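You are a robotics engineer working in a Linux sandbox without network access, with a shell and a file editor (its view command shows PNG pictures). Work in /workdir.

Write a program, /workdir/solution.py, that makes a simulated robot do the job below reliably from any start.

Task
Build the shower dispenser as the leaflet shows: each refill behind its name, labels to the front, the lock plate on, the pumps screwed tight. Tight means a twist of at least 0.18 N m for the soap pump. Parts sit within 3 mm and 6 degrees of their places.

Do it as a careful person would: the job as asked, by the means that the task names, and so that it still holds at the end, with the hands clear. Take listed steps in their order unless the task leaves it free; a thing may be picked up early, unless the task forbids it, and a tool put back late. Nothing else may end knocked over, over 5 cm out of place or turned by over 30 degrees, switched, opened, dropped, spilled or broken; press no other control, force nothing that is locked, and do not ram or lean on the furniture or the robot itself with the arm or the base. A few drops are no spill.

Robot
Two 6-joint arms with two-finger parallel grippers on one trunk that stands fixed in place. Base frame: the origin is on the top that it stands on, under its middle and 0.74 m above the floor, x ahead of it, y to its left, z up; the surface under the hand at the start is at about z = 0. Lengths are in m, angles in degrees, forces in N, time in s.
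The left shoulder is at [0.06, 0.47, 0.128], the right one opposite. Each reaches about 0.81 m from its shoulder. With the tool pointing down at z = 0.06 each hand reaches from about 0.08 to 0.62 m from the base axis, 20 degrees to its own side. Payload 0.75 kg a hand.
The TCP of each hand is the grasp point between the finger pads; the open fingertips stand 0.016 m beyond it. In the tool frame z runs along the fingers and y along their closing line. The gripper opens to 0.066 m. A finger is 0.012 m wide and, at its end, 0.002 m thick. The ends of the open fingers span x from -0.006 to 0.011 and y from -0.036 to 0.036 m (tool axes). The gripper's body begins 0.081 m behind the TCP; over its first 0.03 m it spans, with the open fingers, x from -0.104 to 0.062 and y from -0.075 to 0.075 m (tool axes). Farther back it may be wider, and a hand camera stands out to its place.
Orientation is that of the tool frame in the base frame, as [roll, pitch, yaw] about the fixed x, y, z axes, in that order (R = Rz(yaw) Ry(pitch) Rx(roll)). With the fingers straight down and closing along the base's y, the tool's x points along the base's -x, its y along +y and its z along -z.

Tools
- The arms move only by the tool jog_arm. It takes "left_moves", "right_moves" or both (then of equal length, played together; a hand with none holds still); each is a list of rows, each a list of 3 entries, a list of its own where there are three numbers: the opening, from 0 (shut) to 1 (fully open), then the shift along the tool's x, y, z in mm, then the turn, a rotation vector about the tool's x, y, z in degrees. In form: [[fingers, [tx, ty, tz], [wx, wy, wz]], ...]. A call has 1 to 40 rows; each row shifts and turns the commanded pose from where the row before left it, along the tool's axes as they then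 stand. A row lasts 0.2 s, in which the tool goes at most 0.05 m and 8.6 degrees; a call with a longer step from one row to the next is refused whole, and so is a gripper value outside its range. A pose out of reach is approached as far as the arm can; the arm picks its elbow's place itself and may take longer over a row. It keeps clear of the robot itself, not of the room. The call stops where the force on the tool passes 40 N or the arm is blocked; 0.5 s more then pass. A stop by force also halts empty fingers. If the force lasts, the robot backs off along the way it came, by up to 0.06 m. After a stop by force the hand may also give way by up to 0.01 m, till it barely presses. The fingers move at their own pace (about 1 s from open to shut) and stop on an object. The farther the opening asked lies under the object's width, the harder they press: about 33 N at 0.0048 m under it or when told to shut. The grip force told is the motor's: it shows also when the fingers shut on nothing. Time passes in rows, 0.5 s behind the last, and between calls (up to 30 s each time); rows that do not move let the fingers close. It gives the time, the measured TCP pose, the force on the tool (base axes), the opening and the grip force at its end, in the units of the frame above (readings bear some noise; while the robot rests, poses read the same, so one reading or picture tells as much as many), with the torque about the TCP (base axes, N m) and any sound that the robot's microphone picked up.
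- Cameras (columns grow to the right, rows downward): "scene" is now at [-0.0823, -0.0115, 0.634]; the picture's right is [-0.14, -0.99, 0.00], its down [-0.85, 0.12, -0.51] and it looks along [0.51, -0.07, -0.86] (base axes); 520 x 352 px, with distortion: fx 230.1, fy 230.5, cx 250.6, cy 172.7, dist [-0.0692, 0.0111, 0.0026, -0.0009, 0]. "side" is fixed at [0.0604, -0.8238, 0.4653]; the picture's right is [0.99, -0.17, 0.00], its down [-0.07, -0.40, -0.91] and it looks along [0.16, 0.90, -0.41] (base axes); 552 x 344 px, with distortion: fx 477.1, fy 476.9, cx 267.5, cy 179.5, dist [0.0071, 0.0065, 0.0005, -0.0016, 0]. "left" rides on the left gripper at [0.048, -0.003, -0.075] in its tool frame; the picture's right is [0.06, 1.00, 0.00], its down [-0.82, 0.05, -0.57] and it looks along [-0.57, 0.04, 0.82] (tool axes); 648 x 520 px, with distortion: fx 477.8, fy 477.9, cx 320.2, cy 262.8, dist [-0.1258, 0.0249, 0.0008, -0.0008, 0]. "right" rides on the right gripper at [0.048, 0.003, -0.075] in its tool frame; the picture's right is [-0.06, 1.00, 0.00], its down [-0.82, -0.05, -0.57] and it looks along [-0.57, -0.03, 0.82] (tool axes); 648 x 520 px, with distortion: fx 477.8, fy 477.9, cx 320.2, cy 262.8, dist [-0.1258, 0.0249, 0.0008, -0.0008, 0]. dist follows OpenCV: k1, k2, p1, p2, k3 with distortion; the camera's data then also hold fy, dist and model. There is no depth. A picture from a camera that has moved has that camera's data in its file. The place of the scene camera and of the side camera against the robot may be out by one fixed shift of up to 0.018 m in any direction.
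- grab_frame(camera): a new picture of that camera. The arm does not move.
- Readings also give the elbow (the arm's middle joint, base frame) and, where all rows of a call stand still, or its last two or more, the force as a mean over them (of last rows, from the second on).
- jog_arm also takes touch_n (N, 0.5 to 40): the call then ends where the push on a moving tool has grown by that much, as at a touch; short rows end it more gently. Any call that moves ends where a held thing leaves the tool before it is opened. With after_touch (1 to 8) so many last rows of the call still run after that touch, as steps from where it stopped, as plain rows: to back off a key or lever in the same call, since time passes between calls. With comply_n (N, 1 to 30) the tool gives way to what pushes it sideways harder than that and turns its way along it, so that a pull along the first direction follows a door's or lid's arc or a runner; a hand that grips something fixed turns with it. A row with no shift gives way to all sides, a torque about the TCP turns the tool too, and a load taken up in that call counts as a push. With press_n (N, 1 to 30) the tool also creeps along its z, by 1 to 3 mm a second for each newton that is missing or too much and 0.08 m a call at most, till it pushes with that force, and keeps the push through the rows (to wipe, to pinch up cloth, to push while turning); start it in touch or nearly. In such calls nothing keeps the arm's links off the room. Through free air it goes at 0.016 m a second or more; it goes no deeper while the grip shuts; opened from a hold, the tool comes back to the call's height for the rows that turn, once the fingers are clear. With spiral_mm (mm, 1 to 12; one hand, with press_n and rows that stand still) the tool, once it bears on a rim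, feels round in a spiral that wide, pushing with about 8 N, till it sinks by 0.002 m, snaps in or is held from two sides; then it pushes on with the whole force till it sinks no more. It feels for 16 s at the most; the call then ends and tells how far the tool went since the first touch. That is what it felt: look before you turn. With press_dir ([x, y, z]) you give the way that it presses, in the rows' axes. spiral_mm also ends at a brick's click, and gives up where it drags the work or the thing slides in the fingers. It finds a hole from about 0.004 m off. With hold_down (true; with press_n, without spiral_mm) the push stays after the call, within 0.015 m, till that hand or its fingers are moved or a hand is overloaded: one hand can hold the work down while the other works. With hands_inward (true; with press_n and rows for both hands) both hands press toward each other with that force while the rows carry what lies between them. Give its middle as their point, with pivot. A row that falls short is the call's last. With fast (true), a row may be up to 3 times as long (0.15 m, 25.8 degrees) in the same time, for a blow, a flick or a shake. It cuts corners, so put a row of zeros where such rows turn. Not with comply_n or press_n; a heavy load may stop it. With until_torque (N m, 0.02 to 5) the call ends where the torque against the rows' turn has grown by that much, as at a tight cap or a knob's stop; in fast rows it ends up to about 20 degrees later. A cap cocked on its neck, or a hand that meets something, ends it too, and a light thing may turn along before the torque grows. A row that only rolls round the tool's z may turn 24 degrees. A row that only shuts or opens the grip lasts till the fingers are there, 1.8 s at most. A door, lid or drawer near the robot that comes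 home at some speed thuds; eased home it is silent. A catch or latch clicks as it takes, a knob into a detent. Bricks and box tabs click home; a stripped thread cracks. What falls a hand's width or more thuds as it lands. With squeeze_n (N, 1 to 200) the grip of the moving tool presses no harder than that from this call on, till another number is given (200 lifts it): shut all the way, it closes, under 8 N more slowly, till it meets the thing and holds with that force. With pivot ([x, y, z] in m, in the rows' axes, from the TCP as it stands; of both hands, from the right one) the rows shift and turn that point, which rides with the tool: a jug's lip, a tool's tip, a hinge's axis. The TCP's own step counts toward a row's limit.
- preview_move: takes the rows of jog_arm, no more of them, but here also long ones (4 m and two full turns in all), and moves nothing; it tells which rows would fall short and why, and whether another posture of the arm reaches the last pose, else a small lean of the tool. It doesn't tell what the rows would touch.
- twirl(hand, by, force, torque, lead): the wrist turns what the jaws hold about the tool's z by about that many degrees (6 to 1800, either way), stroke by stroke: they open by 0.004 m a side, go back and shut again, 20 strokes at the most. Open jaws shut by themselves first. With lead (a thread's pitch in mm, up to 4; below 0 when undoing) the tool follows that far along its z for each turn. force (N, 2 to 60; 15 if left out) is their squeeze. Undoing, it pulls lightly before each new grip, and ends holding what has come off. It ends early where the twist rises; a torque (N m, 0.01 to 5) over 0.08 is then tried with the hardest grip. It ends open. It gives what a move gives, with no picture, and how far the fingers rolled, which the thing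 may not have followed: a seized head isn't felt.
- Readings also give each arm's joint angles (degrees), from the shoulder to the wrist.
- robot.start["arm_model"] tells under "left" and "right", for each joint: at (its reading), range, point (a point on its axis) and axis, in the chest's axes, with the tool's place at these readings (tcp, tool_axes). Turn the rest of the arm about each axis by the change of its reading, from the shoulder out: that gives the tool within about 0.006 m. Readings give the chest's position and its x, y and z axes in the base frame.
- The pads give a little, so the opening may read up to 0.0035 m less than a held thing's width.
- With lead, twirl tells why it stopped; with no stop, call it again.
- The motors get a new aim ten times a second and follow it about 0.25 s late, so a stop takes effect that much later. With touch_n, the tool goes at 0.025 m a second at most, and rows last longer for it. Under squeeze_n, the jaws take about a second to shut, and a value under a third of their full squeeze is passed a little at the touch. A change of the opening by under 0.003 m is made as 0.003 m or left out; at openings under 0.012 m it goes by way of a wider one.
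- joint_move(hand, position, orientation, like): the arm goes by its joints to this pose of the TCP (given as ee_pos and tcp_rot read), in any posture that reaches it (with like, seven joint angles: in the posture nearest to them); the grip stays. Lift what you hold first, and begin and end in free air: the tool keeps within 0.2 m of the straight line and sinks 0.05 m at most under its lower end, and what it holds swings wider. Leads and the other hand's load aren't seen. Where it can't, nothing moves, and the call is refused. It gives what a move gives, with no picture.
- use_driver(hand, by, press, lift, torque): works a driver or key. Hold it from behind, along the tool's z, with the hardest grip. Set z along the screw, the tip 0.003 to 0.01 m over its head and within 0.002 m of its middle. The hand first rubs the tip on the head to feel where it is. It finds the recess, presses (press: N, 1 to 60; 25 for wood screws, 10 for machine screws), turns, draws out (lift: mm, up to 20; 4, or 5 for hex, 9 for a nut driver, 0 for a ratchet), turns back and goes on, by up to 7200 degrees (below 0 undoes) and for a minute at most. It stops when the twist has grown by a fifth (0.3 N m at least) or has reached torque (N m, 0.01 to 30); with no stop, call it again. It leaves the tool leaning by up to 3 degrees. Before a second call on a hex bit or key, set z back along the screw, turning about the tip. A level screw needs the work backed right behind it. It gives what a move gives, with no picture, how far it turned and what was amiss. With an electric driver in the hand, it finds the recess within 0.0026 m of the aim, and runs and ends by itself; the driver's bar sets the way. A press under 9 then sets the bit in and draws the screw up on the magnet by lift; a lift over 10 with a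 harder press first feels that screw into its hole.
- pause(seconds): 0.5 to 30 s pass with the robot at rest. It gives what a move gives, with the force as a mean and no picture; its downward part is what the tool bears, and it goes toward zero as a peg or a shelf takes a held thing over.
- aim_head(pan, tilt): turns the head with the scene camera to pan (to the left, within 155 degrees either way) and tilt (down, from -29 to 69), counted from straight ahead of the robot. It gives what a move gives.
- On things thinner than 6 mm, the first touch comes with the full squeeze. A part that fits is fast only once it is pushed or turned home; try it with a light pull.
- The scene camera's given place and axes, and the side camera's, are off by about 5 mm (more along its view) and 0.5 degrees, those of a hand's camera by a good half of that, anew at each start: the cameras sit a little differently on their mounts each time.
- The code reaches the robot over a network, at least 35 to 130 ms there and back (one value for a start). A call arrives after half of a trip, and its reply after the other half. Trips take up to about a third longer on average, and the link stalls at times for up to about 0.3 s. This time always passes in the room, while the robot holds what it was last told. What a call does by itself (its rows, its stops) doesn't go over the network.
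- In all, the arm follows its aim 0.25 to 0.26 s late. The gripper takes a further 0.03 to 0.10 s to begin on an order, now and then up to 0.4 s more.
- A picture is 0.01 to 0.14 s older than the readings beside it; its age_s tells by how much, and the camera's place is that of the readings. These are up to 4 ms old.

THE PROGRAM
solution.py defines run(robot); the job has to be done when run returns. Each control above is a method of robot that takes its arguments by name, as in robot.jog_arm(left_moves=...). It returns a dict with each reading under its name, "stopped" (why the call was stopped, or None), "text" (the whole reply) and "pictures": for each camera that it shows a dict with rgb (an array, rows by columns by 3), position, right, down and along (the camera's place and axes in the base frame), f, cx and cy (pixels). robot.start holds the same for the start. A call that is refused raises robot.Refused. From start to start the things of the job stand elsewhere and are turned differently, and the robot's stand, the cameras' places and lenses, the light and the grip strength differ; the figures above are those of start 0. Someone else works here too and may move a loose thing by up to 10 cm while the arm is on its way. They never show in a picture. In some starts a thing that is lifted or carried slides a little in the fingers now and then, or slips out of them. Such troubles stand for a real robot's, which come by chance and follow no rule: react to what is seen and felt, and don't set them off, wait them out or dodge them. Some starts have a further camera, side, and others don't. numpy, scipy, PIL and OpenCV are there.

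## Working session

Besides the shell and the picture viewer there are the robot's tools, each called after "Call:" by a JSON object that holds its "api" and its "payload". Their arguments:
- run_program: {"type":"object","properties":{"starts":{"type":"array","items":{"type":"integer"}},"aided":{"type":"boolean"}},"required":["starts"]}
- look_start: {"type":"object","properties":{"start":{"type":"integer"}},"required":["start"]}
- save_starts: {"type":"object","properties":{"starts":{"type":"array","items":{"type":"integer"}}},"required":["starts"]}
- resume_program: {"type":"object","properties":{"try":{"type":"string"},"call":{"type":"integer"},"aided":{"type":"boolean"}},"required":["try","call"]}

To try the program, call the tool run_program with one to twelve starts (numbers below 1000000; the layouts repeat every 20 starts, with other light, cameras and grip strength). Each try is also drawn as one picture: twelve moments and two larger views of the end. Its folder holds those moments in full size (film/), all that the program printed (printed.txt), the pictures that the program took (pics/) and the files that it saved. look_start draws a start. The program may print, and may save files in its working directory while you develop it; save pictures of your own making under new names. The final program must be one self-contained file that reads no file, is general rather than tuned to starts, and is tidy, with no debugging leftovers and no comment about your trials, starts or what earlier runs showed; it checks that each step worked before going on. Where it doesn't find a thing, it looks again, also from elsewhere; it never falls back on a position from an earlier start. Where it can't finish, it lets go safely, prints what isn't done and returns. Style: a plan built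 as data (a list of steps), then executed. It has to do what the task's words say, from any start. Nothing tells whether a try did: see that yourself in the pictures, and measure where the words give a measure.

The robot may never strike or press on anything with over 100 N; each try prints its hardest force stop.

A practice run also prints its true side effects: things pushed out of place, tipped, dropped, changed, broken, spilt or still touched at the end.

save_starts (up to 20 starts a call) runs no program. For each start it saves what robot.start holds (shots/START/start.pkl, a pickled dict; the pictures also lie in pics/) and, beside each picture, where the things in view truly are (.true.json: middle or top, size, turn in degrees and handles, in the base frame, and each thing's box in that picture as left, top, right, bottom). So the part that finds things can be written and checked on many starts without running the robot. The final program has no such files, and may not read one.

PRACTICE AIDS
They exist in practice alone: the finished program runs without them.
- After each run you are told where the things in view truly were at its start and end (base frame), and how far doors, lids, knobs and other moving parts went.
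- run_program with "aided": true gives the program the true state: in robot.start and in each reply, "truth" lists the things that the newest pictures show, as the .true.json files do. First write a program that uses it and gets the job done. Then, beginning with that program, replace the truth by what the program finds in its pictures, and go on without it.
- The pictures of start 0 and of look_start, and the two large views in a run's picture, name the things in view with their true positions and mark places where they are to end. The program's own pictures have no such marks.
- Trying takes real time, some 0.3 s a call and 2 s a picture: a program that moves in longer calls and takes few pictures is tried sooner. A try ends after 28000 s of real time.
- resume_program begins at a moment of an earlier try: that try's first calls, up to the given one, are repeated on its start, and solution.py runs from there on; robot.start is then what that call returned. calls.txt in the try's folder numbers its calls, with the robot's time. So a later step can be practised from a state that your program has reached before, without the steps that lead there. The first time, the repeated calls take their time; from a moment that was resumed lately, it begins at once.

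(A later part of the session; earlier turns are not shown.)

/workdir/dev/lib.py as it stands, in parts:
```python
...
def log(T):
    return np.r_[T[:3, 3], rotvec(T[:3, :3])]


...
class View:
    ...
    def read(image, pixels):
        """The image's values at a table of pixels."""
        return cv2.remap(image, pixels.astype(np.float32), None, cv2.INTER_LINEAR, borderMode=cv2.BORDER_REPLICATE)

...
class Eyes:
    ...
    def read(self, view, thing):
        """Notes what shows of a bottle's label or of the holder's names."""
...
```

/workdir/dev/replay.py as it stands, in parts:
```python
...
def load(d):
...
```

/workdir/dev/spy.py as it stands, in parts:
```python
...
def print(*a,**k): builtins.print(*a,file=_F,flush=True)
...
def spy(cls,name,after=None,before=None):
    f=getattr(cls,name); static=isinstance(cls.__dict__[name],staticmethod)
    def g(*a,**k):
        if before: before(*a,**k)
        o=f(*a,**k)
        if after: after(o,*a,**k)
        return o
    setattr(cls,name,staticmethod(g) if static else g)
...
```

```bash
cd /workdir; export OMP_NUM_THREADS=1; sed -n '/STEP put the lock plate on/,/#244  pick/p' runs/039_start362/spy.txt | cut -c1-200; echo ...; sed -n '/^#320 /,/STEP set a pump/p' runs/039_start362/spy.txt | cut -c1-200
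cat > tmp/l15.py <<'E'
exec(open('/workdir/dev/replay.py').read())
run,name,a,b=sys.argv[1],sys.argv[2],*map(float,sys.argv[3:5])
L=pickle.load(open(f'/workdir/runs/{run}/log.pkl','rb')); prev=None
for i,(n,k,o) in enumerate([x[:3] for x in L]):
    if not a<=i<=b: continue
    cur=[(t['centre'],t['yaw'],t['tilt']) for t in o.get('truth',[]) if name in t['name']]
    if cur and cur!=prev:
        side='left' if 'left_moves' in k else 'right'
        print(i,n[:4],side[0],cur,o.get(side+'_ee_pos'),o.get(side+'_ft_force'),o.get(side+'_opening'))
        prev=cur
E
python tmp/l15.py 039_start362 'lock plate' 150 360 | cut -c1-150
```

```text
#144 t=239 cpu=77 STEP put the lock plate on
#144  pick lock plate right tilt 10
#150   see *lock  0.79{1.9 -0.3 -0.3 0.0 t1/0} holde 0.82
#154   see *lock  0.80{1.9 -0.4 -0.3 0.0 t1/0}
#158   see *lock  0.80{1.8 -0.9 -0.1 0.0 t0/1}
#158   picked 0.0407 in hand [-1.03  0.22  0.92  0.88 -0.32 -0.36]
#158  set_down lock plate on holder [296.83 -35.85 113.4 ]
#162   see *lock  0.73{1.8 0.5 -0.0 0.4 t1/2}
#163   vague 1.25
#163   peek
#166   see lock  0.82 condi 0.98
#173   see *lock  0.80{2.2 0.6 0.9 0.7 t0/1}
#173   lower from [ 0.41 -0.57 25.36  0.41  0.26  0.04]
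#188   lowered [ 0.36  0.    0.82  0.   -0.01 -0.06] [0.1, -2.3, 13.1]
#189   see *lock  0.73{2.4 2.7 -0.6 -0.2 t9/10} shamp 0.69
#189 SLID lock plate [ 0.41 -1.45 -3.09] 10
#190   peek
#193   see lock  0.80 condi 0.86
#196   see *lock  0.89{1.9 0.6 1.4 0.2 t0/0}
#196   lower from [-1.11 -0.4  23.3   0.12  0.45 -0.41]
#207   lowered [ 0.03 -0.09  4.93 -0.32 -0.11  0.15] [-0.9, -3.9, 15.2]
#208   see *lock  0.83{1.6 0.0 0.7 0.7 t2/2}
#210   peek
#213   see lock  0.53
#216   see *lock  0.88{2.2 0.4 1.1 0.7 t3/3}
#216   lower from [-2.03 -0.77 22.24  3.4   0.71  0.04]
#228   lowered [-0.3  -0.52  6.95 -0.65 -0.69 -0.11] [0.1, -2.8, 13.7]
#229   see *lock  0.82{1.8 0.8 1.1 0.6 t5/5}
#229 SLID lock plate [ 0.09 -2.   -1.48] 6
  # 230 jog_arm STOP stopped in row 3 (right hand): the held thing left the tool; the commanded pose is now the measured one
put the lock plate on: the lock plate slipped out of the fingers
#237   detect lock plate 0.44 ('holder', array([288.96, -36.91, 101.6 ]), '', 1)
#239   see shamp 0.56 pump 0.87 body  0.56 condi 0.43 pump 0.89 pump 0.83 holde 0.76 pump  0.77
#239   detect lock plate 0.45 ('holder', array([282.  , -38.43, 102.75]), '', 1)
#241   see condi 0.73 shamp 0.60 pump 0.85 pump 0.86 pump 0.86 body  0.51 holde 0.73 pump  0.81
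#241   detect lock plate 0.47 ('holder', array([283.07, -38.15, 105.97]), '', 1)
#244   see holde 0.76 condi 0.56 body  0.54 shamp 0.47
#244   detect lock plate+ 0.95 (None, array([332.05,  10.96,  86.74]), 'askew', 52)
#244  pick lock plate left tilt 10
#401 t=1191 cpu=852 STEP put the lock plate on
#401 t=1191 cpu=852 STEP set a pump on the shampoo
#401  pick pump right tilt 20
#407   see holde 0.78 lock  0.31 *pump 0.80{-1.3 2.9 -0.9 0.9 t2/2} body  0.77 condi 0.82 shamp 0.73 pump 0.79 pump  0.83
#409   see condi 0.70 shamp 0.68 holde 0.76 lock  0.46 pump  0.72 pump 0.90 pump 0.87 pump 0.89 body  0.53
#411   see holde 0.80 lock  0.33 *pump 0.76{-1.3 2.8 -0.9 1.0 t2/2} body  0.71 condi 0.80 shamp 0.73 pump  0.84
#415   see lock  0.35 *pump 0.78{-1.1 3.4 -0.9 1.0 t3/2} pump 0.79 holde 0.80 condi 0.64 shamp 0.72 pump 0.74
#415   picked 0.0293 in hand [ 2.38  0.42  0.47  0.33 -1.57 -1.69]
#415  set_down pump on shampoo [262.19  40.18  52.59]
#419   see *pump 0.79{-2.5 0.8 1.4 0.0 t0/0}
#420   vague 1.31
#422   see *pump 0.80{-3.0 0.8 1.8 -0.0 t1/0}
#422   lower from [-0.37  1.41 94.28  0.18  0.1  -0.45]
#439   lowered [ 0.01  1.57  1.2   0.54  0.25 -0.12] [0.1, -0.1, 5.1]
#440   see *pump 0.75{-4.0 1.4 -0.7 0.5 t0/0} lock  0.57
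#444   see *pump 0.82{-4.8 1.2 -1.0 -0.8 t1/0} lock  0.79 condi 0.39
#444   started 30
#444   set [ -0.71  -0.01  -1.56   0.16  -0.06 -30.95]
#444 t=1267 cpu=872 STEP screw the shampoo pump tight
#448   see *pump 0.77{-4.4 1.8 -1.3 -0.4 t0/0} lock  0.59 condi 0.53
#459   see pump  0.59 *pump 0.78{-3.6 3.1 0.3 0.3 t1/0} lock  0.81 holde 0.71 condi 0.49 body  0.55 shamp 0.57
#459   stroke ['right'] now 328 guess 329 z 34.8 tight False []
#464   see *pump 0.81{-3.6 3.4 0.4 0.3 t1/0} lock  0.89 pump  0.64 holde 0.76
#476   see lock  0.84 *pump 0.82{-3.4 2.7 0.1 0.1 t0/0} pump  0.64 holde 0.77 condi 0.52 body  0.59 shamp 0.69
#476   stroke ['right'] now 650 guess 651 z 32.7 tight False []
#480   see *pump 0.82{-3.4 2.4 -0.1 0.2 t1/0} lock  0.72 holde 0.66 shamp 0.69
#489   see *pump 0.82{-3.2 2.5 0.3 0.2 t1/0} lock  0.93
#489   stroke ['right'] now 700 guess 699 z 32.0 tight False []
#491   see *pump 0.85{-3.3 2.5 0.2 0.3 t1/0} shamp 0.89 lock  0.93
#513   see *pump 0.79{-3.2 2.4 -0.4 0.9 t1/0} lock  0.85 condi 0.46
#513   stroke ['right'] now 699 guess 728 z 31.2 tight False [0.13, 0.14, 0.12, 0.11, 0.09, 0.06, 0.12, 0.12, 0.15, 0.11, 0.3, 0.3, 0.12, 0.1, 0.1]
#515   see *pump 0.76{-3.2 2.1 -0.2 0.7 t1/0} lock  0.90
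#533   see *pump 0.79{-2.9 2.4 -0.0 -0.1 t1/0} lock  0.87 condi 0.44
#533   stroke ['right'] now 717 guess 699 z 31.6 tight False [0.07, 0.15, 0.15, 0.14, 0.15, 0.15, 0.12, 0.16]
#537   see *pump 0.80{-3.1 3.0 0.1 -0.1 t1/0} lock  0.85 pump  0.60 holde 0.69
#548   see *pump 0.82{-3.7 2.8 0.7 0.7 t1/0} lock  0.81 condi 0.78
#548   stroke ['right'] now 727 guess 728 z 32.3 tight True [0.08, 0.12, 0.16, 0.38, 0.55]
#548   UNSCREW from 727
#552   see *pump 0.78{-3.8 2.3 0.4 0.8 t1/0} lock  0.83 condi 0.74
#561   see *pump 0.80{-3.3 1.3 0.0 0.8 t1/0} lock  0.85 condi 0.39
#561   undo stroke -28 -> 699 guess 699
#568   see *pump 0.82{-3.7 1.8 0.3 0.7 t1/0} lock  0.74 condi 0.79
#575   see *pump 0.83{-4.2 2.3 1.4 1.0 t1/0} lock  0.87 holde 0.86 shamp 0.60
#575   undo stroke -255 -> 444 guess 444
#580   see *pump 0.79{-4.1 2.2 1.3 1.0 t1/0} lock  0.83 holde 0.58 shamp 0.62
#588   see *pump 0.83{-4.9 2.2 1.2 0.7 t1/0} lock  0.85 holde 0.90 shamp 0.62
#588   undo stroke -322 -> 123 guess 122
#592   see pump  0.48 lock  0.75 *pump 0.76{-4.3 3.5 1.2 0.8 t0/0} condi 0.75 holde 0.79 body  0.71 pump 0.40 shamp 0.66
#599   see *pump 0.83{-3.5 3.8 1.1 1.0 t1/0} lock  0.83
#599   undo stroke -167 -> -45 guess -45
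#599   UNSCREWED -45
#599  pick pump left tilt 0
#601   see *pump 0.83{-3.5 3.7 1.1 1.0 t1/0} lock  0.80
#605   see *pump 0.87{-3.4 3.7 0.9 1.0 t1/0} lock  0.94
#610   see *pump 0.78{-4.1 2.9 0.6 0.6 t1/0} shamp 0.82 lock  0.87
#610   picked 0.03 in hand [ 0.48 -0.73  1.87 -0.34 -0.33 -0.37]
#610  set_down pump on shampoo [261.34  40.92  52.46]
#612   see lock  0.90 *pump 0.81{-4.1 2.3 0.5 0.6 t0/1} condi 0.89 *shamp 0.88{-3.7 3.7 0.5 -0.7 t0/0}
#613   vague 0.62
#616   see lock  0.91 *pump 0.79{-3.5 3.0 0.5 0.5 t1/1} condi 0.90 *shamp 0.89{-3.6 3.7 0.4 -0.7 t0/0}
#616   lower from [-0.71  0.25 93.06 -0.12  0.22  0.12]
#629   lowered [ 1.36 -0.12  0.01 -0.11 -0.85 -0.19] [2.2, -3.9, 11.7]
#630   see *pump 0.77{-4.1 3.2 -0.0 0.3 t1/0} lock  0.87
#634   see *pump 0.76{-3.6 3.6 0.0 0.6 t1/0} lock  0.84 condi 0.88
#634   started 30
#634   set [  0.74   1.    -0.28   0.91  -0.1  -29.74]
#640   see *pump 0.79{-3.3 3.1 0.3 0.4 t1/0} lock  0.76 condi 0.91
#652   see lock  0.84 pump  0.62 *pump 0.80{-3.2 3.6 1.8 0.3 t1/0} condi 0.82 holde 0.80 body  0.59 shamp 0.58
#652   stroke ['right'] now 329 guess 329 z 36.4 tight False []
#657   see *pump 0.83{-3.4 3.7 1.9 0.3 t1/0} lock  0.90 pump  0.66 holde 0.65
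#667   see *pump 0.83{-2.9 3.0 1.4 0.4 t0/0} pump  0.65 lock  0.83 holde 0.82 condi 0.82 body  0.68 shamp 0.60
#667   stroke ['right'] now 651 guess 652 z 34.0 tight False []
#671   see *pump 0.82{-2.9 2.8 1.1 0.5 t1/0} lock  0.74 holde 0.60 shamp 0.58
#679   see *pump 0.82{-3.0 2.9 1.2 0.7 t1/0} lock  0.93
#679   stroke ['right'] now 700 guess 700 z 32.9 tight False []
#681   see *pump 0.80{-2.9 2.9 1.1 0.7 t1/0} lock  0.90
#701   see *pump 0.81{-2.8 2.3 1.2 0.0 t1/0} lock  0.84 condi 0.67
#701   stroke ['right'] now 730 guess 728 z 32.8 tight True [0.14, 0.09, 0.09, 0.09, 0.06, 0.11, 0.15, 0.14, 0.14, 0.15, 0.18, 0.27, 0.45]
#701 t=1706 cpu=915 STEP set a pump on the conditioner
#701  pick pump right tilt 10
#705   see holde 0.82 *pump 0.78{-0.2 2.1 -0.8 0.3 t2/2} pump  0.56 lock  0.81
#709   see holde 0.84 *pump 0.84{-0.2 2.2 -0.7 0.2 t2/2} pump  0.47
#715   see holde 0.87 *pump 0.82{-0.7 2.1 -0.3 0.4 t2/1} pump 0.84 pump  0.77
#715   picked 0.03 in hand [-0.49  0.52  0.79  0.73  0.35  0.15]
#715  set_down pump on conditioner [292.31 -34.4   52.02]
#719   see *pump 0.83{-2.1 1.6 -0.3 -0.2 t0/1} pump 0.94 lock  0.83 *condi 0.89{-2.8 2.5 0.0 -0.7 t0/0} shamp 0.88
#719 SLID pump [ 0.17 -0.13  0.5 ] 7
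#720   vague 0.70
#723   see *pump 0.83{-2.0 1.9 -0.2 0.5 t1/0} pump 0.93 lock  0.84 *condi 0.93{-2.8 2.5 0.0 -0.6 t0/0} shamp 0.89
#723   lower from [-0.15  1.08 94.85  0.07  0.37 -0.12]
#743   lowered [-1.09  0.24  0.15  0.37  0.57 -0.16] [-0.2, 2.5, 9.7]
#744   see *pump 0.78{-2.9 2.2 -0.1 0.7 t1/0} lock  0.89 holde 0.41
#748   see *pump 0.80{-3.2 2.6 0.2 -0.1 t0/0} lock  0.95 pump 0.86 body  0.87
#748   started 30
#748   set [ -0.61  -0.21   0.15  -0.25   0.15 -29.83]
#748 t=1773 cpu=926 STEP screw the conditioner pump tight
#752   see *pump 0.82{-2.9 3.1 0.4 -0.3 t0/0} pump 0.82 lock  0.85 body  0.93
#759   see pump  0.56 *pump 0.80{-1.9 3.7 1.2 0.2 t0/0} pump 0.32 lock  0.95 body  0.89 condi 0.81
#759   stroke ['right'] now 338 guess 338 z 36.2 tight False []
#764   see *pump 0.86{-2.1 3.2 1.5 0.2 t0/0} pump 0.78 pump 0.82 pump  0.20 lock  0.80 body  0.86
#772   see pump  0.59 *pump 0.83{-1.8 3.6 1.5 -0.2 t0/0} pump 0.50 lock  0.88 body  0.89 condi 0.87
#772   stroke ['right'] now 660 guess 661 z 34.5 tight False []
#776   see *pump 0.78{-1.9 3.2 0.8 -0.2 t1/0} pump 0.93 holde 0.85 lock  0.72 condi 0.66
#785   see *pump 0.80{-1.9 3.5 0.8 0.4 t1/0} lock  0.96 body  0.45
#785   stroke ['right'] now 700 guess 700 z 32.9 tight False []
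#787   see *pump 0.77{-1.8 3.6 0.7 0.3 t1/0} lock  0.91 condi 0.85
#808   see *pump 0.78{-2.1 3.2 0.4 0.1 t1/0} lock  0.95 body  0.63 pump 0.87
#808   stroke ['right'] now 730 guess 728 z 32.4 tight True [0.16, 0.15, 0.14, 0.09, 0.14, 0.09, 0.13, 0.14, 0.19, 0.15, 0.18, 0.4, 0.56]
#808   UNSCREW from 730
#812   see *pump 0.83{-1.9 3.4 0.6 0.2 t1/0} lock  0.90 body  0.72 pump 0.81
#819   see *pump 0.87{-2.3 2.5 1.5 0.3 t0/0} pump 0.83 lock  0.85 body  0.93 pump 0.74 pump  0.23
#819   undo stroke -28 -> 702 guess 702
#824   see pump  0.51 *pump 0.77{-2.3 3.1 1.7 0.3 t0/0} pump 0.59 lock  0.91 body  0.82 condi 0.87
#832   see pump 0.83 *pump 0.82{-2.6 2.8 1.1 -0.1 t0/0} pump  0.44 lock  0.90 pump 0.84 body  0.97
#832   undo stroke -330 -> 372 guess 372
#835   see *pump 0.76{-2.6 2.8 0.8 -0.0 t0/0} lock  0.89
#843   see pump 0.86 *pump 0.82{-2.0 2.2 1.5 0.9 t0/0} pump  0.45 lock  0.91 pump 0.88 body  0.96
#843   undo stroke -247 -> 124 guess 125
#848   see pump  0.60 *pump 0.79{-1.8 2.6 1.5 1.1 t0/0} pump 0.77 lock  0.86 body  0.91 condi 0.84
#856   see *pump 0.77{-1.5 3.1 0.5 0.3 t1/0} pump 0.91 lock  0.84 condi 0.61
#856   undo stroke -169 -> -43 guess -45
#856   UNSCREWED -43
#856  pick pump right tilt 10
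#860   see *pump 0.81{-1.8 3.0 0.6 0.5 t1/0} lock  0.92 pump 0.92 body  0.92
#864   see *pump 0.83{-2.0 3.0 0.5 0.6 t1/0} lock  0.94
#868   see pump 0.92 *pump 0.84{-2.1 2.0 -0.3 0.8 t0/0} lock  0.85 condi 0.48
#868   picked 0.03 in hand [-1.18 -1.1  -1.44  0.04  0.13  1.08]
#868  set_down pump on conditioner [292.12 -34.23  52.09]
#870   see *pump 0.84{-2.3 2.3 -0.1 0.4 t0/0} lock  0.86 body  0.75 *condi 0.75{-2.5 2.8 0.1 -2.8 t1/0}
#871   vague 1.02
#873   see *pump 0.84{-1.7 1.9 -0.4 0.3 t1/0} lock  0.80 body  0.75 *condi 0.71{-2.0 3.8 0.1 -1.8 t1/0}
#873   lower from [ 0.92  0.54 94.52 -0.51  0.09 -1.17]
#886   lowered [ 0.23  1.61 -0.33  0.81  0.36  0.26] [4.1, 9.1, 6.8]
#887   see *pump 0.73{-2.6 3.1 -0.0 0.9 t1/1} lock  0.94
#891   see *pump 0.84{-2.3 2.6 0.2 1.1 t1/0} lock  0.85 body  0.71 condi 0.80
#891   started 30
#891   set [ -0.53   0.15   0.25  -0.19  -0.45 -30.53]
#895   see *pump 0.80{-2.0 2.7 0.4 0.8 t0/0} pump 0.84 lock  0.87 body  0.93
#903   see pump  0.51 *pump 0.83{-1.4 3.6 1.4 -0.1 t0/0} pump 0.75 lock  0.85 body  0.91 holde 0.32 condi 0.81
#903   stroke ['right'] now 337 guess 337 z 36.2 tight False []
#908   see *pump 0.85{-1.5 3.3 1.3 -0.1 t0/0} pump 0.85 pump 0.83 lock  0.88 pump  0.44
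#915   see pump  0.60 *pump 0.83{-1.7 3.8 1.0 0.5 t0/0} pump 0.74 lock  0.91 body  0.84 condi 0.91
#915   stroke ['right'] now 658 guess 659 z 33.7 tight False []
#919   see *pump 0.78{-1.7 3.7 0.7 0.5 t1/0} pump 0.92 holde 0.86 lock  0.73 condi 0.74
#927   see *pump 0.81{-1.8 3.0 0.9 1.0 t1/0} lock  0.96 body  0.73
#927   stroke ['right'] now 700 guess 700 z 32.7 tight False []
#929   see *pump 0.78{-1.7 3.1 0.7 0.9 t1/0} lock  0.94 condi 0.84
#947   see *pump 0.78{-1.5 2.9 0.5 0.4 t1/0} lock  0.98 body  0.71 pump 0.88
#947   stroke ['right'] now 730 guess 728 z 32.3 tight True [0.13, 0.15, 0.13, 0.12, 0.1, 0.14, 0.14, 0.16, 0.16, 0.18, 0.2, 0.32, 0.54]
#947 t=2143 cpu=967 STEP set a pump on the body wash
#947  pick pump right tilt 10
#951   see holde 0.82 pump  0.69 *pump 0.75{0.7 1.4 0.5 0.7 t2/2}
#954   see pump  0.79 holde 0.81 *pump 0.79{0.7 2.1 1.1 0.7 t2/2}
#960   see holde 0.78 pump  0.87 *pump 0.84{0.9 1.8 -0.6 0.7 t3/2} body  0.87
#960   picked 0.0296 in hand [-2.22  0.05 -2.53  0.35  0.92  0.49]
#960  set_down pump on body wash [ 322.48 -108.25   51.38]
#964   see *pump 0.79{-0.2 0.9 -0.3 0.5 t2/1} pump  0.79 lock  0.85 holde 0.94 pump 0.70 *body  0.80{-0.5 2.8 -0.6 0.6 t1/0}
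#964 SLID pump [0.06 0.11 3.79] 2
#965   vague 0.93
#967   see pump  0.77 *pump 0.80{0.1 1.3 -0.2 0.6 t1/1} pump 0.63 lock  0.82 holde 0.97 *body  0.75{-0.4 3.1 -0.7 0.5 t1/0}
#967   lower from [-0.35  0.96 94.45 -0.05  0.2  -0.06]
#981   lowered [-0.23  0.75  0.52  0.78  0.27 -0.05] [-0.8, -3.3, 11.7]
#982   see *pump 0.79{0.1 3.8 -0.5 0.5 t1/0} pump  0.83
#986   see *pump 0.74{-0.1 2.6 0.7 0.7 t0/0} lock  0.80 holde 0.86
#986   started 30
#986   set [  0.44  -0.16   1.39   0.05  -0.24 -29.82]
#986 t=2195 cpu=976 STEP screw the body wash pump tight
#990   see *pump 0.83{-0.3 3.7 0.5 0.6 t1/0} pump 0.84 pump  0.56 lock  0.86
#998   see *pump 0.76{-0.6 4.1 0.2 0.0 t0/0} pump  0.64 lock  0.91 body  0.88
#998   stroke ['right'] now 344 guess 344 z 35.9 tight False []
#1003   see *pump 0.85{-0.6 4.2 0.5 -0.1 t1/0} pump 0.87 pump  0.54 lock  0.89
#1012   see *pump 0.82{-0.8 5.1 -0.1 -0.1 t1/0} pump  0.67 body  0.86 lock  0.76
#1012   stroke ['right'] now 666 guess 667 z 33.6 tight False []
#1016   see *pump 0.76{-0.9 4.9 -0.1 0.0 t1/0} lock  0.80 holde 0.49 pump 0.88 pump 0.90 body  0.72
#1024   see *pump 0.82{-0.9 4.0 0.2 0.7 t1/0} lock  0.86 holde 0.91
#1024   stroke ['right'] now 700 guess 700 z 32.9 tight False []
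#1026   see *pump 0.76{-0.8 4.1 -0.0 0.6 t1/0} lock  0.91 body  0.74
#1044   see *pump 0.70{-0.7 4.4 -0.1 0.1 t1/0} lock  0.90 pump 0.90
#1044   stroke ['right'] now 728 guess 728 z 32.7 tight True [0.1, 0.14, 0.15, 0.12, 0.11, 0.14, 0.14, 0.17, 0.2, 0.2, 0.31, 0.53]
#1044   UNSCREW from 728
#1046   see *pump 0.72{-0.7 4.3 -0.3 0.4 t1/0} pump 0.87 lock  0.90
#1052   see *pump 0.77{-0.7 4.1 -0.4 0.6 t1/0} lock  0.90 pump 0.90
#1052   undo stroke -28 -> 700 guess 700
#1056   see *pump 0.76{-1.0 4.5 -0.1 0.3 t1/0} pump  0.67 lock  0.90 body  0.87
#1067   see *pump 0.86{-1.2 4.2 0.1 -0.1 t1/0} pump 0.86 pump  0.54 lock  0.90
#1067   undo stroke -323 -> 377 guess 378
#1071   see *pump 0.74{-1.0 3.9 -0.1 0.1 t0/0} pump  0.70 lock  0.78
#1081   see *pump 0.81{-0.8 4.7 0.5 0.4 t0/0} pump  0.55 pump 0.86 lock  0.95
#1081   undo stroke -240 -> 137 guess 137
#1086   see *pump 0.79{-1.0 4.5 0.1 0.6 t0/0} pump  0.68 lock  0.86 body  0.81
#1094   see *pump 0.79{-0.3 3.8 -0.3 0.5 t1/0} pump 0.89 lock  0.79 pump 0.85 body  0.68
#1094   undo stroke -182 -> -43 guess -45
#1094   UNSCREWED -43
#1094  pick pump right tilt 0
#1096   see *pump 0.76{-0.3 3.8 -0.2 0.4 t1/0} lock  0.90 pump 0.91
#1099   see *pump 0.79{-0.5 3.7 -0.3 0.5 t1/0} lock  0.87
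#1103   see *pump 0.84{-0.6 3.2 -0.9 0.3 t0/1} lock  0.90 pump 0.91 body  0.88 holde 0.90
#1103   picked 0.03 in hand [-0.65  0.19  1.75  0.26  0.18 -0.14]
#1103  set_down pump on body wash [ 322.58 -106.96   51.4 ]
#1105   see *pump 0.84{0.0 2.8 -0.4 0.6 t1/0} lock  0.91 *body  0.83{-0.5 4.8 -0.6 -1.5 t1/0} pump 0.78
#1106   vague 0.62
#1108   see *pump 0.82{0.0 3.4 -0.4 0.6 t1/0} lock  0.93 *body  0.86{-0.6 4.8 -0.6 -1.5 t1/0} pump 0.83
#1108   lower from [-0.63  0.43 95.27  0.18 -0.3   0.02]
#1123   lowered [-0.15 -0.36 -0.05  0.34  0.11  0.08] [-1.3, -0.8, 10.8]
#1124   see *pump 0.82{-0.6 3.6 -0.5 0.5 t1/0}
#1128   see *pump 0.76{-0.2 3.4 -0.7 0.8 t0/0} pump  0.85 lock  0.77
#1128   started 30
#1128   set [  0.58  -0.56  -0.03  -0.2   -0.36 -29.74]
#1132   see *pump 0.82{-0.4 3.8 -0.1 0.4 t0/0} pump 0.83 pump  0.57 lock  0.85
#1140   see *pump 0.76{-0.8 4.8 0.5 0.4 t1/0} pump  0.67 lock  0.95 body  0.84
#1140   stroke ['right'] now 345 guess 345 z 36.1 tight False []
#1145   see *pump 0.85{-0.8 4.9 0.6 0.3 t1/0} pump  0.56 pump 0.84 lock  0.90
#1154   see *pump 0.84{-1.6 4.9 -0.4 -0.1 t0/0} pump  0.67 body  0.89 lock  0.92
#1154   stroke ['right'] now 666 guess 668 z 33.2 tight False []
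#1158   see *pump 0.76{-1.6 4.8 -0.3 -0.1 t1/0} pump 0.89 lock  0.84 pump 0.86 body  0.79
#1168   see *pump 0.80{-0.7 4.4 -0.2 -0.1 t1/0} lock  0.88 holde 0.90
#1168   stroke ['right'] now 700 guess 700 z 32.6 tight False []
#1170   see *pump 0.78{-0.7 4.4 -0.3 -0.1 t1/0} lock  0.92 body  0.82
#1190   see *pump 0.73{-0.7 3.9 -0.4 -0.2 t1/0} lock  0.90 pump 0.90
#1190   stroke ['right'] now 730 guess 728 z 32.2 tight True [0.12, 0.11, 0.14, 0.11, 0.11, 0.1, 0.11, 0.09, 0.12, 0.2, 0.2, 0.32, 0.46]
#1190 t=2564 cpu=1017 STEP see that the pumps have stayed tight
#1193   see pump 0.83 holde 0.68 *pump 0.92{-1.6 3.1 1.0 0.4 t1/0} lock  0.88
#1193   REVIEW sham -0.8 sd 0.6 True
#1195   see holde 0.54 *pump 0.80{-1.0 4.0 -0.4 -0.0 t1/0} lock  0.85 pump 0.89 body  0.88 condi 0.86 pump 0.92
#1195   REVIEW body -0.2 sd 0.5 True
#1197   see holde 0.75 *pump 0.80{-1.6 3.1 0.6 1.7 t1/0} lock  0.85 pump 0.89 condi 0.97
#1197   REVIEW cond -1.7 sd 0.6 True
#1197 t=2574 cpu=1021 STEP clear the hands
The shampoo pump is screwed on by 730 degrees, with 0.36 N m.
The conditioner pump is screwed on by 730 degrees, with 0.41 N m.
The body wash pump is screwed on by 730 degrees, with 0.35 N m.
The dispenser is built.
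END calls 1199 cpu 1021
...
#320   see holde 0.77 shamp 0.64 body  0.05 condi 0.15
#320   detect lock plate 0.57 ('holder', array([295.38, -35.46, 130.58]), '', 1)
#320  pick lock plate left tilt 10
#323   see *lock  0.63{1.7 -8.1 -12.4 0.2 t1/31} pump 0.90 pump  0.25
#325   see body  0.80 shamp 0.56 condi 0.95 holde 0.79 lock  0.55 pump  0.73 pump 0.87 pump 0.89 pump 0.88
#327   see *lock  0.52{-1.3 -1.4 -9.8 0.2 t2/31} pump 0.82 condi 0.47 body  0.35 pump  0.18
put the lock plate on: the fingers didn't close on the lock plate
#336   detect lock plate 0.63 (None, array([373.35,  -3.85,  -0.33]), '', 1)
#339   see holde 0.23 shamp 0.49 body  0.56 condi 0.39
#339   detect lock plate+ 0.75 (None, array([457.26, -59.92, 142.3 ]), 'askew', 47)
#339  pick lock plate right tilt 20
#343   see *lock  0.13{141.9 -4.1 9.6 -6.7 t50/49} holde 0.30
put the lock plate on: the lock plate is not where it was
#349   detect lock plate 0.63 ('holder', array([294.32, -34.59, 114.15]), '', 1)
#351   see holde 0.53 shamp 0.40 condi 0.39 body  0.26
#351   detect lock plate+ 0.93 (None, array([296.96, -26.41, 104.54]), 'askew', 71)
#351  pick lock plate left tilt 20
#356   see pump 0.70 pump 0.70 *lock  0.22{-3.1 9.5 -25.7 44.4 t71/49} holde 0.50 condi 0.83 pump  0.17 body  0.45
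put the lock plate on: the lock plate is not where it was
#362   detect lock plate 0.66 ('holder', array([295.13, -34.02, 112.81]), '', 1)
#365   see holde 0.74 condi 0.72 body  0.71 shamp 0.48
#365   detect lock plate+ 0.95 (None, array([329.59,  31.9 ,  56.69]), 'askew', 56)
#365  pick lock plate right tilt 40
#369   see *lock  0.07{30.0 67.5 -78.9 -41.8 t56/49}
put the lock plate on: the lock plate is not where it was
FAILED put the lock plate on
#374 t=1089 cpu=769 STEP clear the hands
#375   detect lock plate 0.64 ('holder', array([294.56, -33.93, 113.5 ]), '', 0)
#378   see condi 0.55 pump 0.91 holde 0.46 body  0.39 shamp 0.65 pump 0.89 pump  0.17
#378   detect lock plate+ 0.82 (None, array([ 261.21, -136.75,  103.29]), 'askew', 42)
#379 t=1128 cpu=813 STEP see the right fingers
#381   see body  0.47 pump 0.73 pump 0.75 pump 0.74 shamp 0.59 condi 0.60
#381   detect leaflet 0.87 (None, array([566.09,  62.37, 110.66]), '', 29)
#381   detect holder 0.74 (None, array([288.53, -32.98,  74.22]), '', 0)
#381   detect pump stand 0.84 (None, array([ 225.77, -267.56,   32.19]), '', 1)
#381   detect lock plate 0.61 (None, array([377.63,  -3.77,  -6.87]), '', 2)
#383   see pump 0.88 body  0.60 condi 0.71 pump 0.92 pump 0.88 holde 0.76 pump  0.75 shamp 0.57
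#383   detect lock plate 0.66 ('holder', array([291.34, -32.87, 114.36]), '', 0)
#385 t=1160 cpu=842 STEP see the left fingers
#386 t=1160 cpu=842 STEP look over the pumps
#388   see holde 0.86 pump 0.72 *pump  0.88{-1.5 1.7 0.1 0.8 t0/0} pump 0.71 pump 0.86
#390   see holde 0.86 *pump  0.79{-1.7 3.0 0.1 0.7 t0/0} pump 0.59 pump 0.88 pump 0.75 body  0.30
#390 t=1168 cpu=845 STEP look over the holder
#392   see *holde 0.84{-2.7 2.5 -0.1 0.3 t0/0} lock  0.43 condi 0.74 body  0.88
#394   see lock  0.50 *holde 0.70{-2.8 2.4 -0.1 0.3 t0/0} condi 0.56 body  0.49
#394 t=1173 cpu=847 STEP look over the holder
#399   see pump  0.61 lock  0.52 *holde 0.54{-2.8 2.4 -0.1 0.8 t0/0} shamp 0.63 condi 0.57 body  0.46 pump 0.94
#401   see lock  0.39 pump 0.92 condi 0.53 shamp 0.41 body  0.25 *holde 0.66{-3.0 2.6 -0.1 0.8 t0/0} pump  0.19
#401 t=1191 cpu=852 STEP read the names
#401 t=1191 cpu=852 STEP find the shampoo label
#401 t=1191 cpu=852 STEP find the body wash label
#401 t=1191 cpu=852 STEP find the conditioner label
 signs {0: {-80: 'shampoo', 0: 'conditioner', 80: 'body wash'}, 3.141592653589793: {-80: 'conditioner', 0: 'conditioner'}} ink {'shampoo': {0: [0.0], 1: [0.0], 2: [0.0], 3: [1.0]}, 'body wash': {1: [0
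#401 t=1191 cpu=852 STEP put the body wash behind its name
#401 t=1191 cpu=852 STEP put the conditioner behind its name
#401 t=1191 cpu=852 STEP put the shampoo behind its name
#401 t=1191 cpu=852 STEP see the body wash label in front
#401 t=1191 cpu=852 STEP see the conditioner label in front
#401 t=1191 cpu=852 STEP see the shampoo label in front
#401 t=1191 cpu=852 STEP put the lock plate on
#401 t=1191 cpu=852 STEP set a pump on the shampoo
150 grab r [([0.132, -0.034, 0.019], -96.0, 0)] None None None
156 jog_ r [([0.132, -0.034, 0.019], -96.0, 1)] [0.1324, -0.0328, 0.0247] [0.1, -0.8, 3.4] 0.0407
157 jog_ r [([0.132, -0.037, 0.043], -96.0, 1)] [0.1327, -0.0359, 0.0483] [0.5, -0.6, -6.4] 0.0407
159 jog_ r [([0.133, -0.039, 0.191], -97.0, 3)] [0.1336, -0.0376, 0.1969] [-1.0, -0.7, -6.5] 0.0407
160 jog_ r [([0.294, -0.035, 0.198], -69.0, 3)] [0.2928, -0.0336, 0.2041] [-6.2, -9.5, -5.5] 0.0407
161 jog_ r [([0.297, -0.035, 0.155], -69.0, 2)] [0.2961, -0.0334, 0.1612] [1.7, 2.0, 1.6] 0.0407
165 jog_ r [([0.259, -0.096, 0.191], -69.0, 2)] [0.2576, -0.0951, 0.1966] [4.8, 8.9, 0.3] 0.0407
167 jog_ r [([0.293, -0.038, 0.154], -69.0, 1)] [0.2922, -0.0362, 0.16] [-5.2, -9.1, -3.9] 0.0407
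168 jog_ r [([0.296, -0.035, 0.155], -69.0, 1)] [0.295, -0.0334, 0.1607] [-6.1, -10.2, -4.0] 0.0407
169 jog_ r [([0.297, -0.035, 0.155], -69.0, 0)] [0.2959, -0.0331, 0.1607] [5.2, 7.9, 0.6] 0.0407
170 jog_ r [([0.295, -0.036, 0.152], -69.0, 1)] [0.2944, -0.0348, 0.1573] [4.8, 7.7, -0.6] 0.0407
171 jog_ r [([0.295, -0.037, 0.152], -69.0, 1)] [0.294, -0.0355, 0.1574] [3.1, 5.2, -2.0] 0.0407
172 jog_ r [([0.295, -0.036, 0.153], -69.0, 1)] [0.2941, -0.0347, 0.1593] [-0.2, -0.8, -5.7] 0.0407
174 jog_ r [([0.295, -0.035, 0.15], -69.0, 0)] [0.2941, -0.0341, 0.1559] [5.4, 8.9, -0.4] 0.0407
175 jog_ r [([0.296, -0.036, 0.147], -69.0, 0)] [0.2953, -0.0348, 0.1529] [5.5, 9.2, 0.2] 0.0407
176 jog_ r [([0.296, -0.037, 0.144], -69.0, 0)] [0.295, -0.035, 0.1497] [5.5, 8.8, 0.5] 0.0407
177 jog_ r [([0.295, -0.037, 0.141], -69.0, 0)] [0.2943, -0.0355, 0.1463] [2.0, 2.4, 1.4] 0.0407
178 jog_ r [([0.295, -0.037, 0.14], -69.0, 0)] [0.2942, -0.0355, 0.1461] [1.6, 0.3, 9.9] 0.0407
179 jog_ r [([0.295, -0.037, 0.14], -69.0, 1)] [0.2943, -0.0353, 0.1457] [0.8, 0.1, 9.4] 0.0403
180 jog_ r [([0.295, -0.037, 0.14], -69.0, 4)] [0.2942, -0.0353, 0.1443] [0.6, -1.2, 9.3] 0.0399
184 jog_ r [([0.295, -0.037, 0.14], -69.0, 8)] [0.2942, -0.035, 0.1428] [-0.9, -3.7, 10.1] 0.0391
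185 jog_ r [([0.295, -0.037, 0.138], -68.0, 9)] [0.2941, -0.0345, 0.1411] [-5.8, -10.4, -1.8] 0.0391
186 jog_ r [([0.295, -0.036, 0.137], -68.0, 9)] [0.2939, -0.0347, 0.1397] [-6.9, -13.9, -1.7] 0.0391
187 jog_ r [([0.295, -0.036, 0.133], -68.0, 10)] [0.294, -0.0343, 0.1352] [-0.2, -4.9, 4.5] 0.0391
190 jog_ r [([0.295, -0.038, 0.152], -69.0, 1)] [0.2942, -0.0363, 0.154] [5.4, 8.1, 0.2] 0.0391
192 jog_ r [([0.323, -0.036, 0.182], -69.0, 1)] [0.3218, -0.0349, 0.1837] [-6.8, -9.6, -4.5] 0.0391
194 jog_ r [([0.294, -0.035, 0.152], -69.0, 1)] [0.2936, -0.0331, 0.1539] [5.8, 8.8, -1.1] 0.0391
195 jog_ r [([0.295, -0.038, 0.154], -69.0, 0)] [0.2944, -0.0362, 0.1561] [5.4, 9.4, -1.1] 0.0391
197 jog_ r [([0.294, -0.036, 0.155], -69.0, 0)] [0.2938, -0.0347, 0.1565] [4.3, 6.3, -0.7] 0.0391
198 jog_ r [([0.294, -0.036, 0.151], -69.0, 1)] [0.2935, -0.0338, 0.1528] [0.6, 1.7, 1.1] 0.0391
199 jog_ r [([0.294, -0.036, 0.148], -69.0, 0)] [0.2933, -0.0345, 0.1498] [-0.4, 0.2, 1.2] 0.0391
200 jog_ r [([0.296, -0.037, 0.145], -69.0, 0)] [0.295, -0.0352, 0.1472] [0.6, 1.2, 1.8] 0.0391
201 jog_ r [([0.295, -0.037, 0.141], -68.0, 0)] [0.2942, -0.0351, 0.1431] [0.5, 0.8, 1.4] 0.0391
202 jog_ r [([0.295, -0.037, 0.139], -69.0, 1)] [0.2942, -0.0353, 0.1409] [0.4, 1.4, 2.0] 0.0391
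203 jog_ r [([0.295, -0.037, 0.137], -69.0, 2)] [0.2942, -0.0348, 0.1384] [-0.2, 0.5, 4.9] 0.0391
204 jog_ r [([0.295, -0.037, 0.136], -69.0, 2)] [0.2941, -0.0348, 0.1382] [0.2, 0.6, 9.5] 0.0391
207 jog_ r [([0.295, -0.036, 0.137], -69.0, 2)] [0.2941, -0.0348, 0.1382] [-0.9, -3.9, 15.2] 0.0391
209 jog_ r [([0.293, -0.037, 0.15], -69.0, 5)] [0.293, -0.0354, 0.1511] [0.2, 1.3, -5.3] 0.0384
210 jog_ r [([0.294, -0.037, 0.153], -69.0, 5)] [0.2938, -0.0352, 0.1537] [-1.0, 0.0, -5.5] 0.0384
212 jog_ r [([0.309, -0.008, 0.181], -69.0, 5)] [0.3088, -0.0064, 0.1825] [-4.9, -9.7, -5.8] 0.0384
214 jog_ r [([0.295, -0.035, 0.154], -69.0, 4)] [0.2945, -0.0336, 0.155] [6.2, 9.0, -0.5] 0.0384
215 jog_ r [([0.295, -0.037, 0.154], -69.0, 3)] [0.2949, -0.0353, 0.1547] [5.1, 9.3, -1.4] 0.0384
217 jog_ r [([0.295, -0.036, 0.15], -69.0, 0)] [0.2946, -0.0337, 0.1508] [5.7, 8.2, -0.3] 0.0384
218 jog_ r [([0.295, -0.035, 0.148], -69.0, 0)] [0.2944, -0.0336, 0.1488] [2.3, 1.4, 1.0] 0.0384
219 jog_ r [([0.294, -0.035, 0.147], -69.0, 1)] [0.2945, -0.0332, 0.148] [1.0, 0.7, 0.7] 0.0384
220 jog_ r [([0.294, -0.035, 0.142], -69.0, 0)] [0.2937, -0.033, 0.1429] [-0.8, -2.3, 2.0] 0.0384
224 jog_ r [([0.294, -0.036, 0.141], -69.0, 5)] [0.2949, -0.0335, 0.1397] [-2.0, -4.6, 7.0] 0.0372
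226 jog_ r [([0.294, -0.036, 0.141], -69.0, 6)] [0.2948, -0.0334, 0.1399] [-5.3, -10.5, 4.7] 0.0369
227 jog_ r [([0.294, -0.036, 0.141], -69.0, 5)] [0.2949, -0.0333, 0.1399] [-1.7, -6.5, 10.0] 0.0369
230 jog_ r [([0.292, -0.033, 0.155], -69.0, 66)] [0.2889, -0.0315, 0.1521] [1.8, 1.7, 3.7] 0.0148
231 jog_ r [([0.295, -0.037, 0.137], -69.0, 28)] [0.2885, -0.0316, 0.152] [-1.2, 0.0, 0.3] 0.0331
232 jog_ r [([0.297, -0.036, 0.138], -68.0, 31)] [0.2782, -0.0482, 0.1876] [1.6, 0.3, -4.4] 0.0331
329 jog_ l [([0.295, -0.037, 0.137], -69.0, 30)] [0.2982, -0.0476, 0.1315] [-3.5, 7.4, 0.0] 0.035
330 jog_ l [([0.298, -0.036, 0.138], -70.0, 49)] [0.301, -0.045, 0.1321] [-4.2, 7.6, -1.7] 0.0532
```

View /workdir/runs/039_start362/film.png

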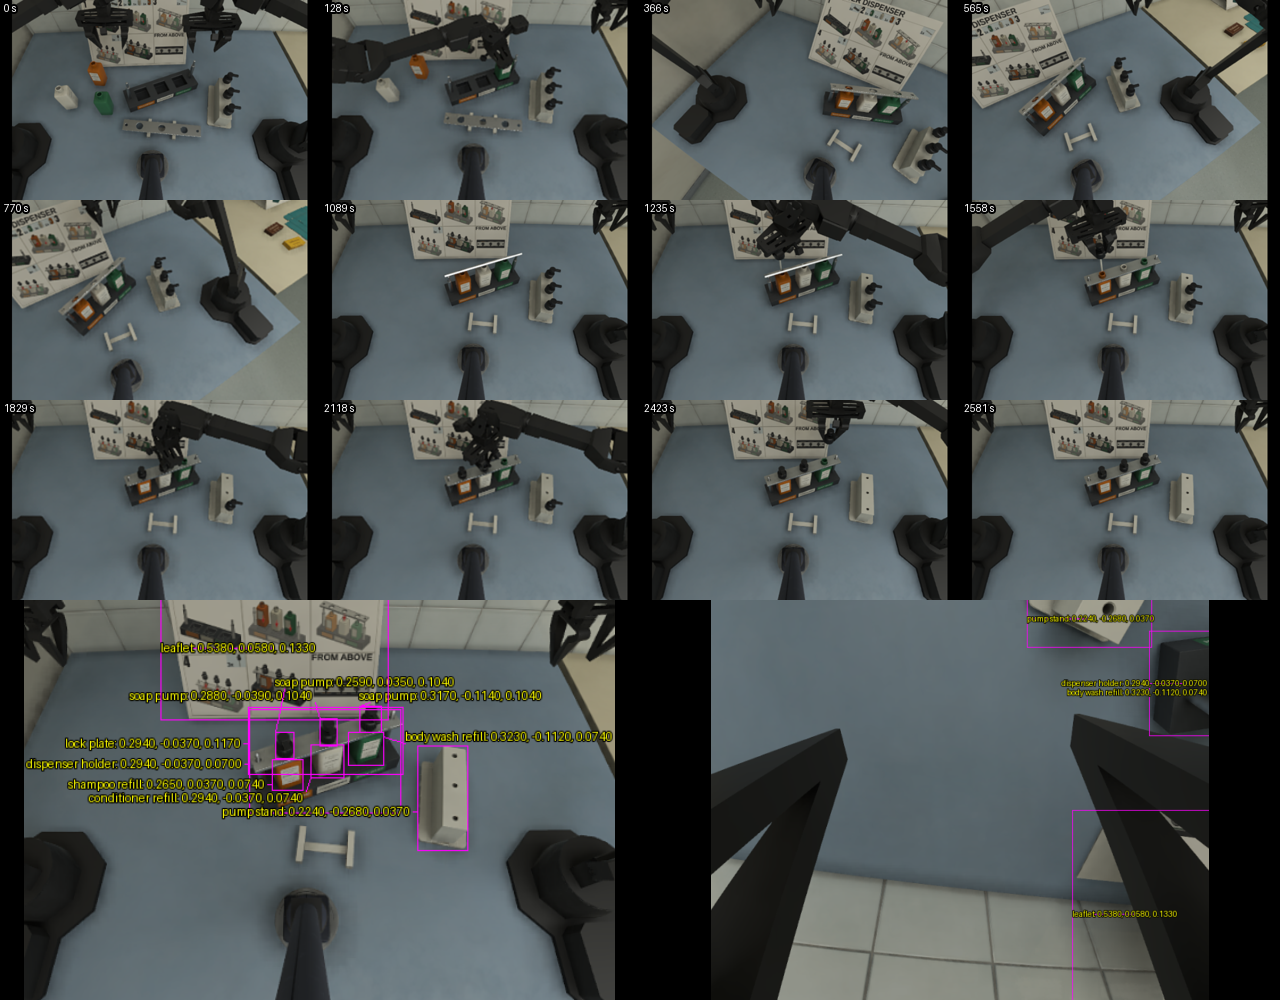

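```bash
cd /workdir; export OMP_NUM_THREADS=1; cat > tmp/pl1.py <<'E'
import glob,re
n=0
for f in sorted(glob.glob('/workdir/runs/0[23]*/spy.txt')):
    if f.split('/')[-2][:3]<'027': continue
    s=open(f).read()
    if 'STEP put the lock plate on' not in s: continue
    part=s.split('STEP put the lock plate on')[1].split('STEP set a pump')[0]; n+=1
    low=re.findall(r'lowered \[(.*?)\] \[(.*?)\]',part)
    tr=re.findall(r'put the lock plate on: (.*)',part)
    if len(low)!=1 or tr or float(low[0][1].split(',')[2])>12: print(f.split('/')[-2],len(low),[(l[0].split()[2],l[1].split(',')[2]) for l in low][:5],re.findall(r'SLID lock plate (.*)',part)[:3],[t[:30] for t in tr[:3]])
print(n)
E
python tmp/pl1.py | cut -c1-260; grep -n -i "plate\|post" src/b_shapes.py | cut -c1-170; sed -n 1,30p src/f_plan.py
```

```text
027_start12 1 [('-3.37', ' 13.9')] [] []
028_start143 1 [('-2.14', ' 12.9')] [] []
028_start145 1 [('0.35', ' 12.2')] [] []
028_start157 1 [('-1.53', ' 12.5')] [] []
029_start15 1 [('-2.63', ' 12.2')] [] []
030_start161 1 [('-2.03', ' 12.4')] [] []
030_start163 1 [('-1.27', ' 13.5')] [] []
030_start166 1 [('-1.19', ' 14.1')] [] []
030_start169 1 [('-1.6', ' 12.5')] [] []
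031_start174 1 [('-1.63', ' 12.1')] [] []
031_start177 1 [('-2.14', ' 13.3')] [] []
031_start180 1 [('-1.28', ' 12.9')] ['[ 0.17 -0.05 -1.02] 5'] []
031_start183 1 [('-1.39', ' 9.4')] [] ['the lock plate slipped out of ']
032_start192 1 [('-2.59', ' 14.3')] [] []
032_start197 1 [('-1.98', ' 12.2')] [] []
032_start206 1 [('-2.05', ' 13.9')] [] []
033_start207 1 [('-0.58', ' 7.4')] [] ['the lock plate is not where it']
033_start213 1 [('-0.04', ' 12.3')] [] []
033_start214 1 [('-0.63', ' 12.3')] ['[-0.12 -0.01 -0.58] 4'] []
033_start225 1 [('0.62', ' 12.3')] [] []
034_start226 2 [('6.39', ' 8.8'), ('1.95', ' 7.9')] ['[-0.58  1.72 -4.79] 9'] []
034_start232 1 [('-1.92', ' 12.6')] [] []
034_start234 1 [('-2.6', ' 12.4')] [] []
035_start239 1 [('0.8', ' 8.5')] ['[ 0.33 -0.4  -0.42] 6'] ['the lock plate is not where it']
035_start240 1 [('-2.2', ' 13.6')] [] []
035_start246 1 [('-1.81', ' 12.9')] [] []
035_start257 1 [('-2.01', ' 12.5')] [] []
037_start313 1 [('-2.88', ' 8.4')] [] ['the pump stand has been moved']
037_start314 1 [('-2.67', ' 12.8')] [] []
038_start345 1 [('0.16', ' 12.2')] [] []
038_start346 1 [('-2.42', ' 13.2')] [] []
039_start362 3 [('0.82', ' 13.1'), ('4.93', ' 15.2'), ('6.95', ' 13.7')] ['[ 0.41 -1.45 -3.09] 10', '[ 0.09 -2.   -1.48] 6'] ['the lock plate slipped out of ', 'the lock plate is not where it', 'the lock plate is not where it']
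039_start363 1 [('-2.07', ' 14.4')] [] []
124
134:POST = 128
136:POST_SHOULDER = 113.6
163:    for x in (-POST, POST):
164:        shape.rod(x, 6.95, 39.75, POST_SHOULDER, 12, trim=(10, 2), tint=ANY)
165:        shape.rod(x, 4, POST_SHOULDER, 137, 5, trim=(2, 1), tint=ANY)
166:        shape.ring((x, 0, POST_SHOULDER), 6.95, CREASE, 12, tint=ANY, weight=0.5)
184:def plate_shape(tint=ANY):
187:    for xs, size, count in ((POCKETS, 13.35, 24), ((-POST, POST), 5.6, 12)):
246:PLATE_REST = plain_shape([((-51, -34, -16), (-39, 34, -1)), ((39, -34, -16), (51, 34, -1)),
290:    "plate": balls_in_box((-141, -22, -1), (141, 22, 7), 5),
# ---------------------------------------------------------------- finding grasps and routes

WIDTH = {"bottle": 0.0478, "neck": 0.0208, "plate": 0.0414, "bridge": 0.057, "pump": 0.0308, "tube": 0.006}
FINGERTIP = np.array([0.004, 0, 0.016, 1])
FINGER_END = FINGERTIP[:3] - 0.002 * Z
# Ways to grip a thing: the cost, the point (x, z) of the thing, the point of the fingers, the azimuths, the most tilt.
GRIPS = {
    "bottle": [(0, (0, 0.078), PAD, range(0, 360, 90), 130), (1.5, (0, 0.055), PAD, range(0, 360, 90), 130),
               (4, (0, 0.025), PAD, range(0, 360, 90), 140), (5, (0, 0.111), PAD, range(0, 360, 15), 130)],
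    "plate": [(0, (0, 0.003), PAD - 0.005 * Z, (0, 180), 40), (1, (0, 0.006), PAD, (0, 180), 40),
              (1.5, (0, 0.0035), FINGER_END, (0, 180), 40),
              *((4 + 20 * abs(x), (x, 0.0035), FINGER_END, (0, 180), 50) for x in np.linspace(-0.12, 0.12, 6)),
              *((6, (x, 0.0035), FINGER_END, (90, 270), 30) for x in (-0.04, 0.04))],
    "pump": [(0, (0, COLLAR), PAD, range(0, 360, 15), 130),
             *((cost, (0, z), PAD, range(0, 360, 15), 140) for cost, z in ((4, 0.063), (5, 0.038), (6, 0.012)))],
}
AWKWARD = 4
SPARE = 0.018
WRIST_REACH = 0.592
ROOMY = 0.025
DETOURS = ((0, 0), (0, 0.28), (0.15, 0), (-0.15, 0), (0, 0.34))
STROKE_STEP = 7.5


def link_balls(side, q):
    """Balls along the upper arm, round its cranked end and along the forearm."""
    _, axes, (shoulder, _, elbow, wrist, _, _) = chain(side, q)
    corner = shoulder + rot(axes[1] * q[1]) @ (UPPER_ARM[2] * Z)
    centres = np.r_[np.linspace(shoulder, corner, 9)[4:], np.linspace(elbow, wrist, 9)]
    return np.c_[centres, np.full(len(centres), 0.034)]
```

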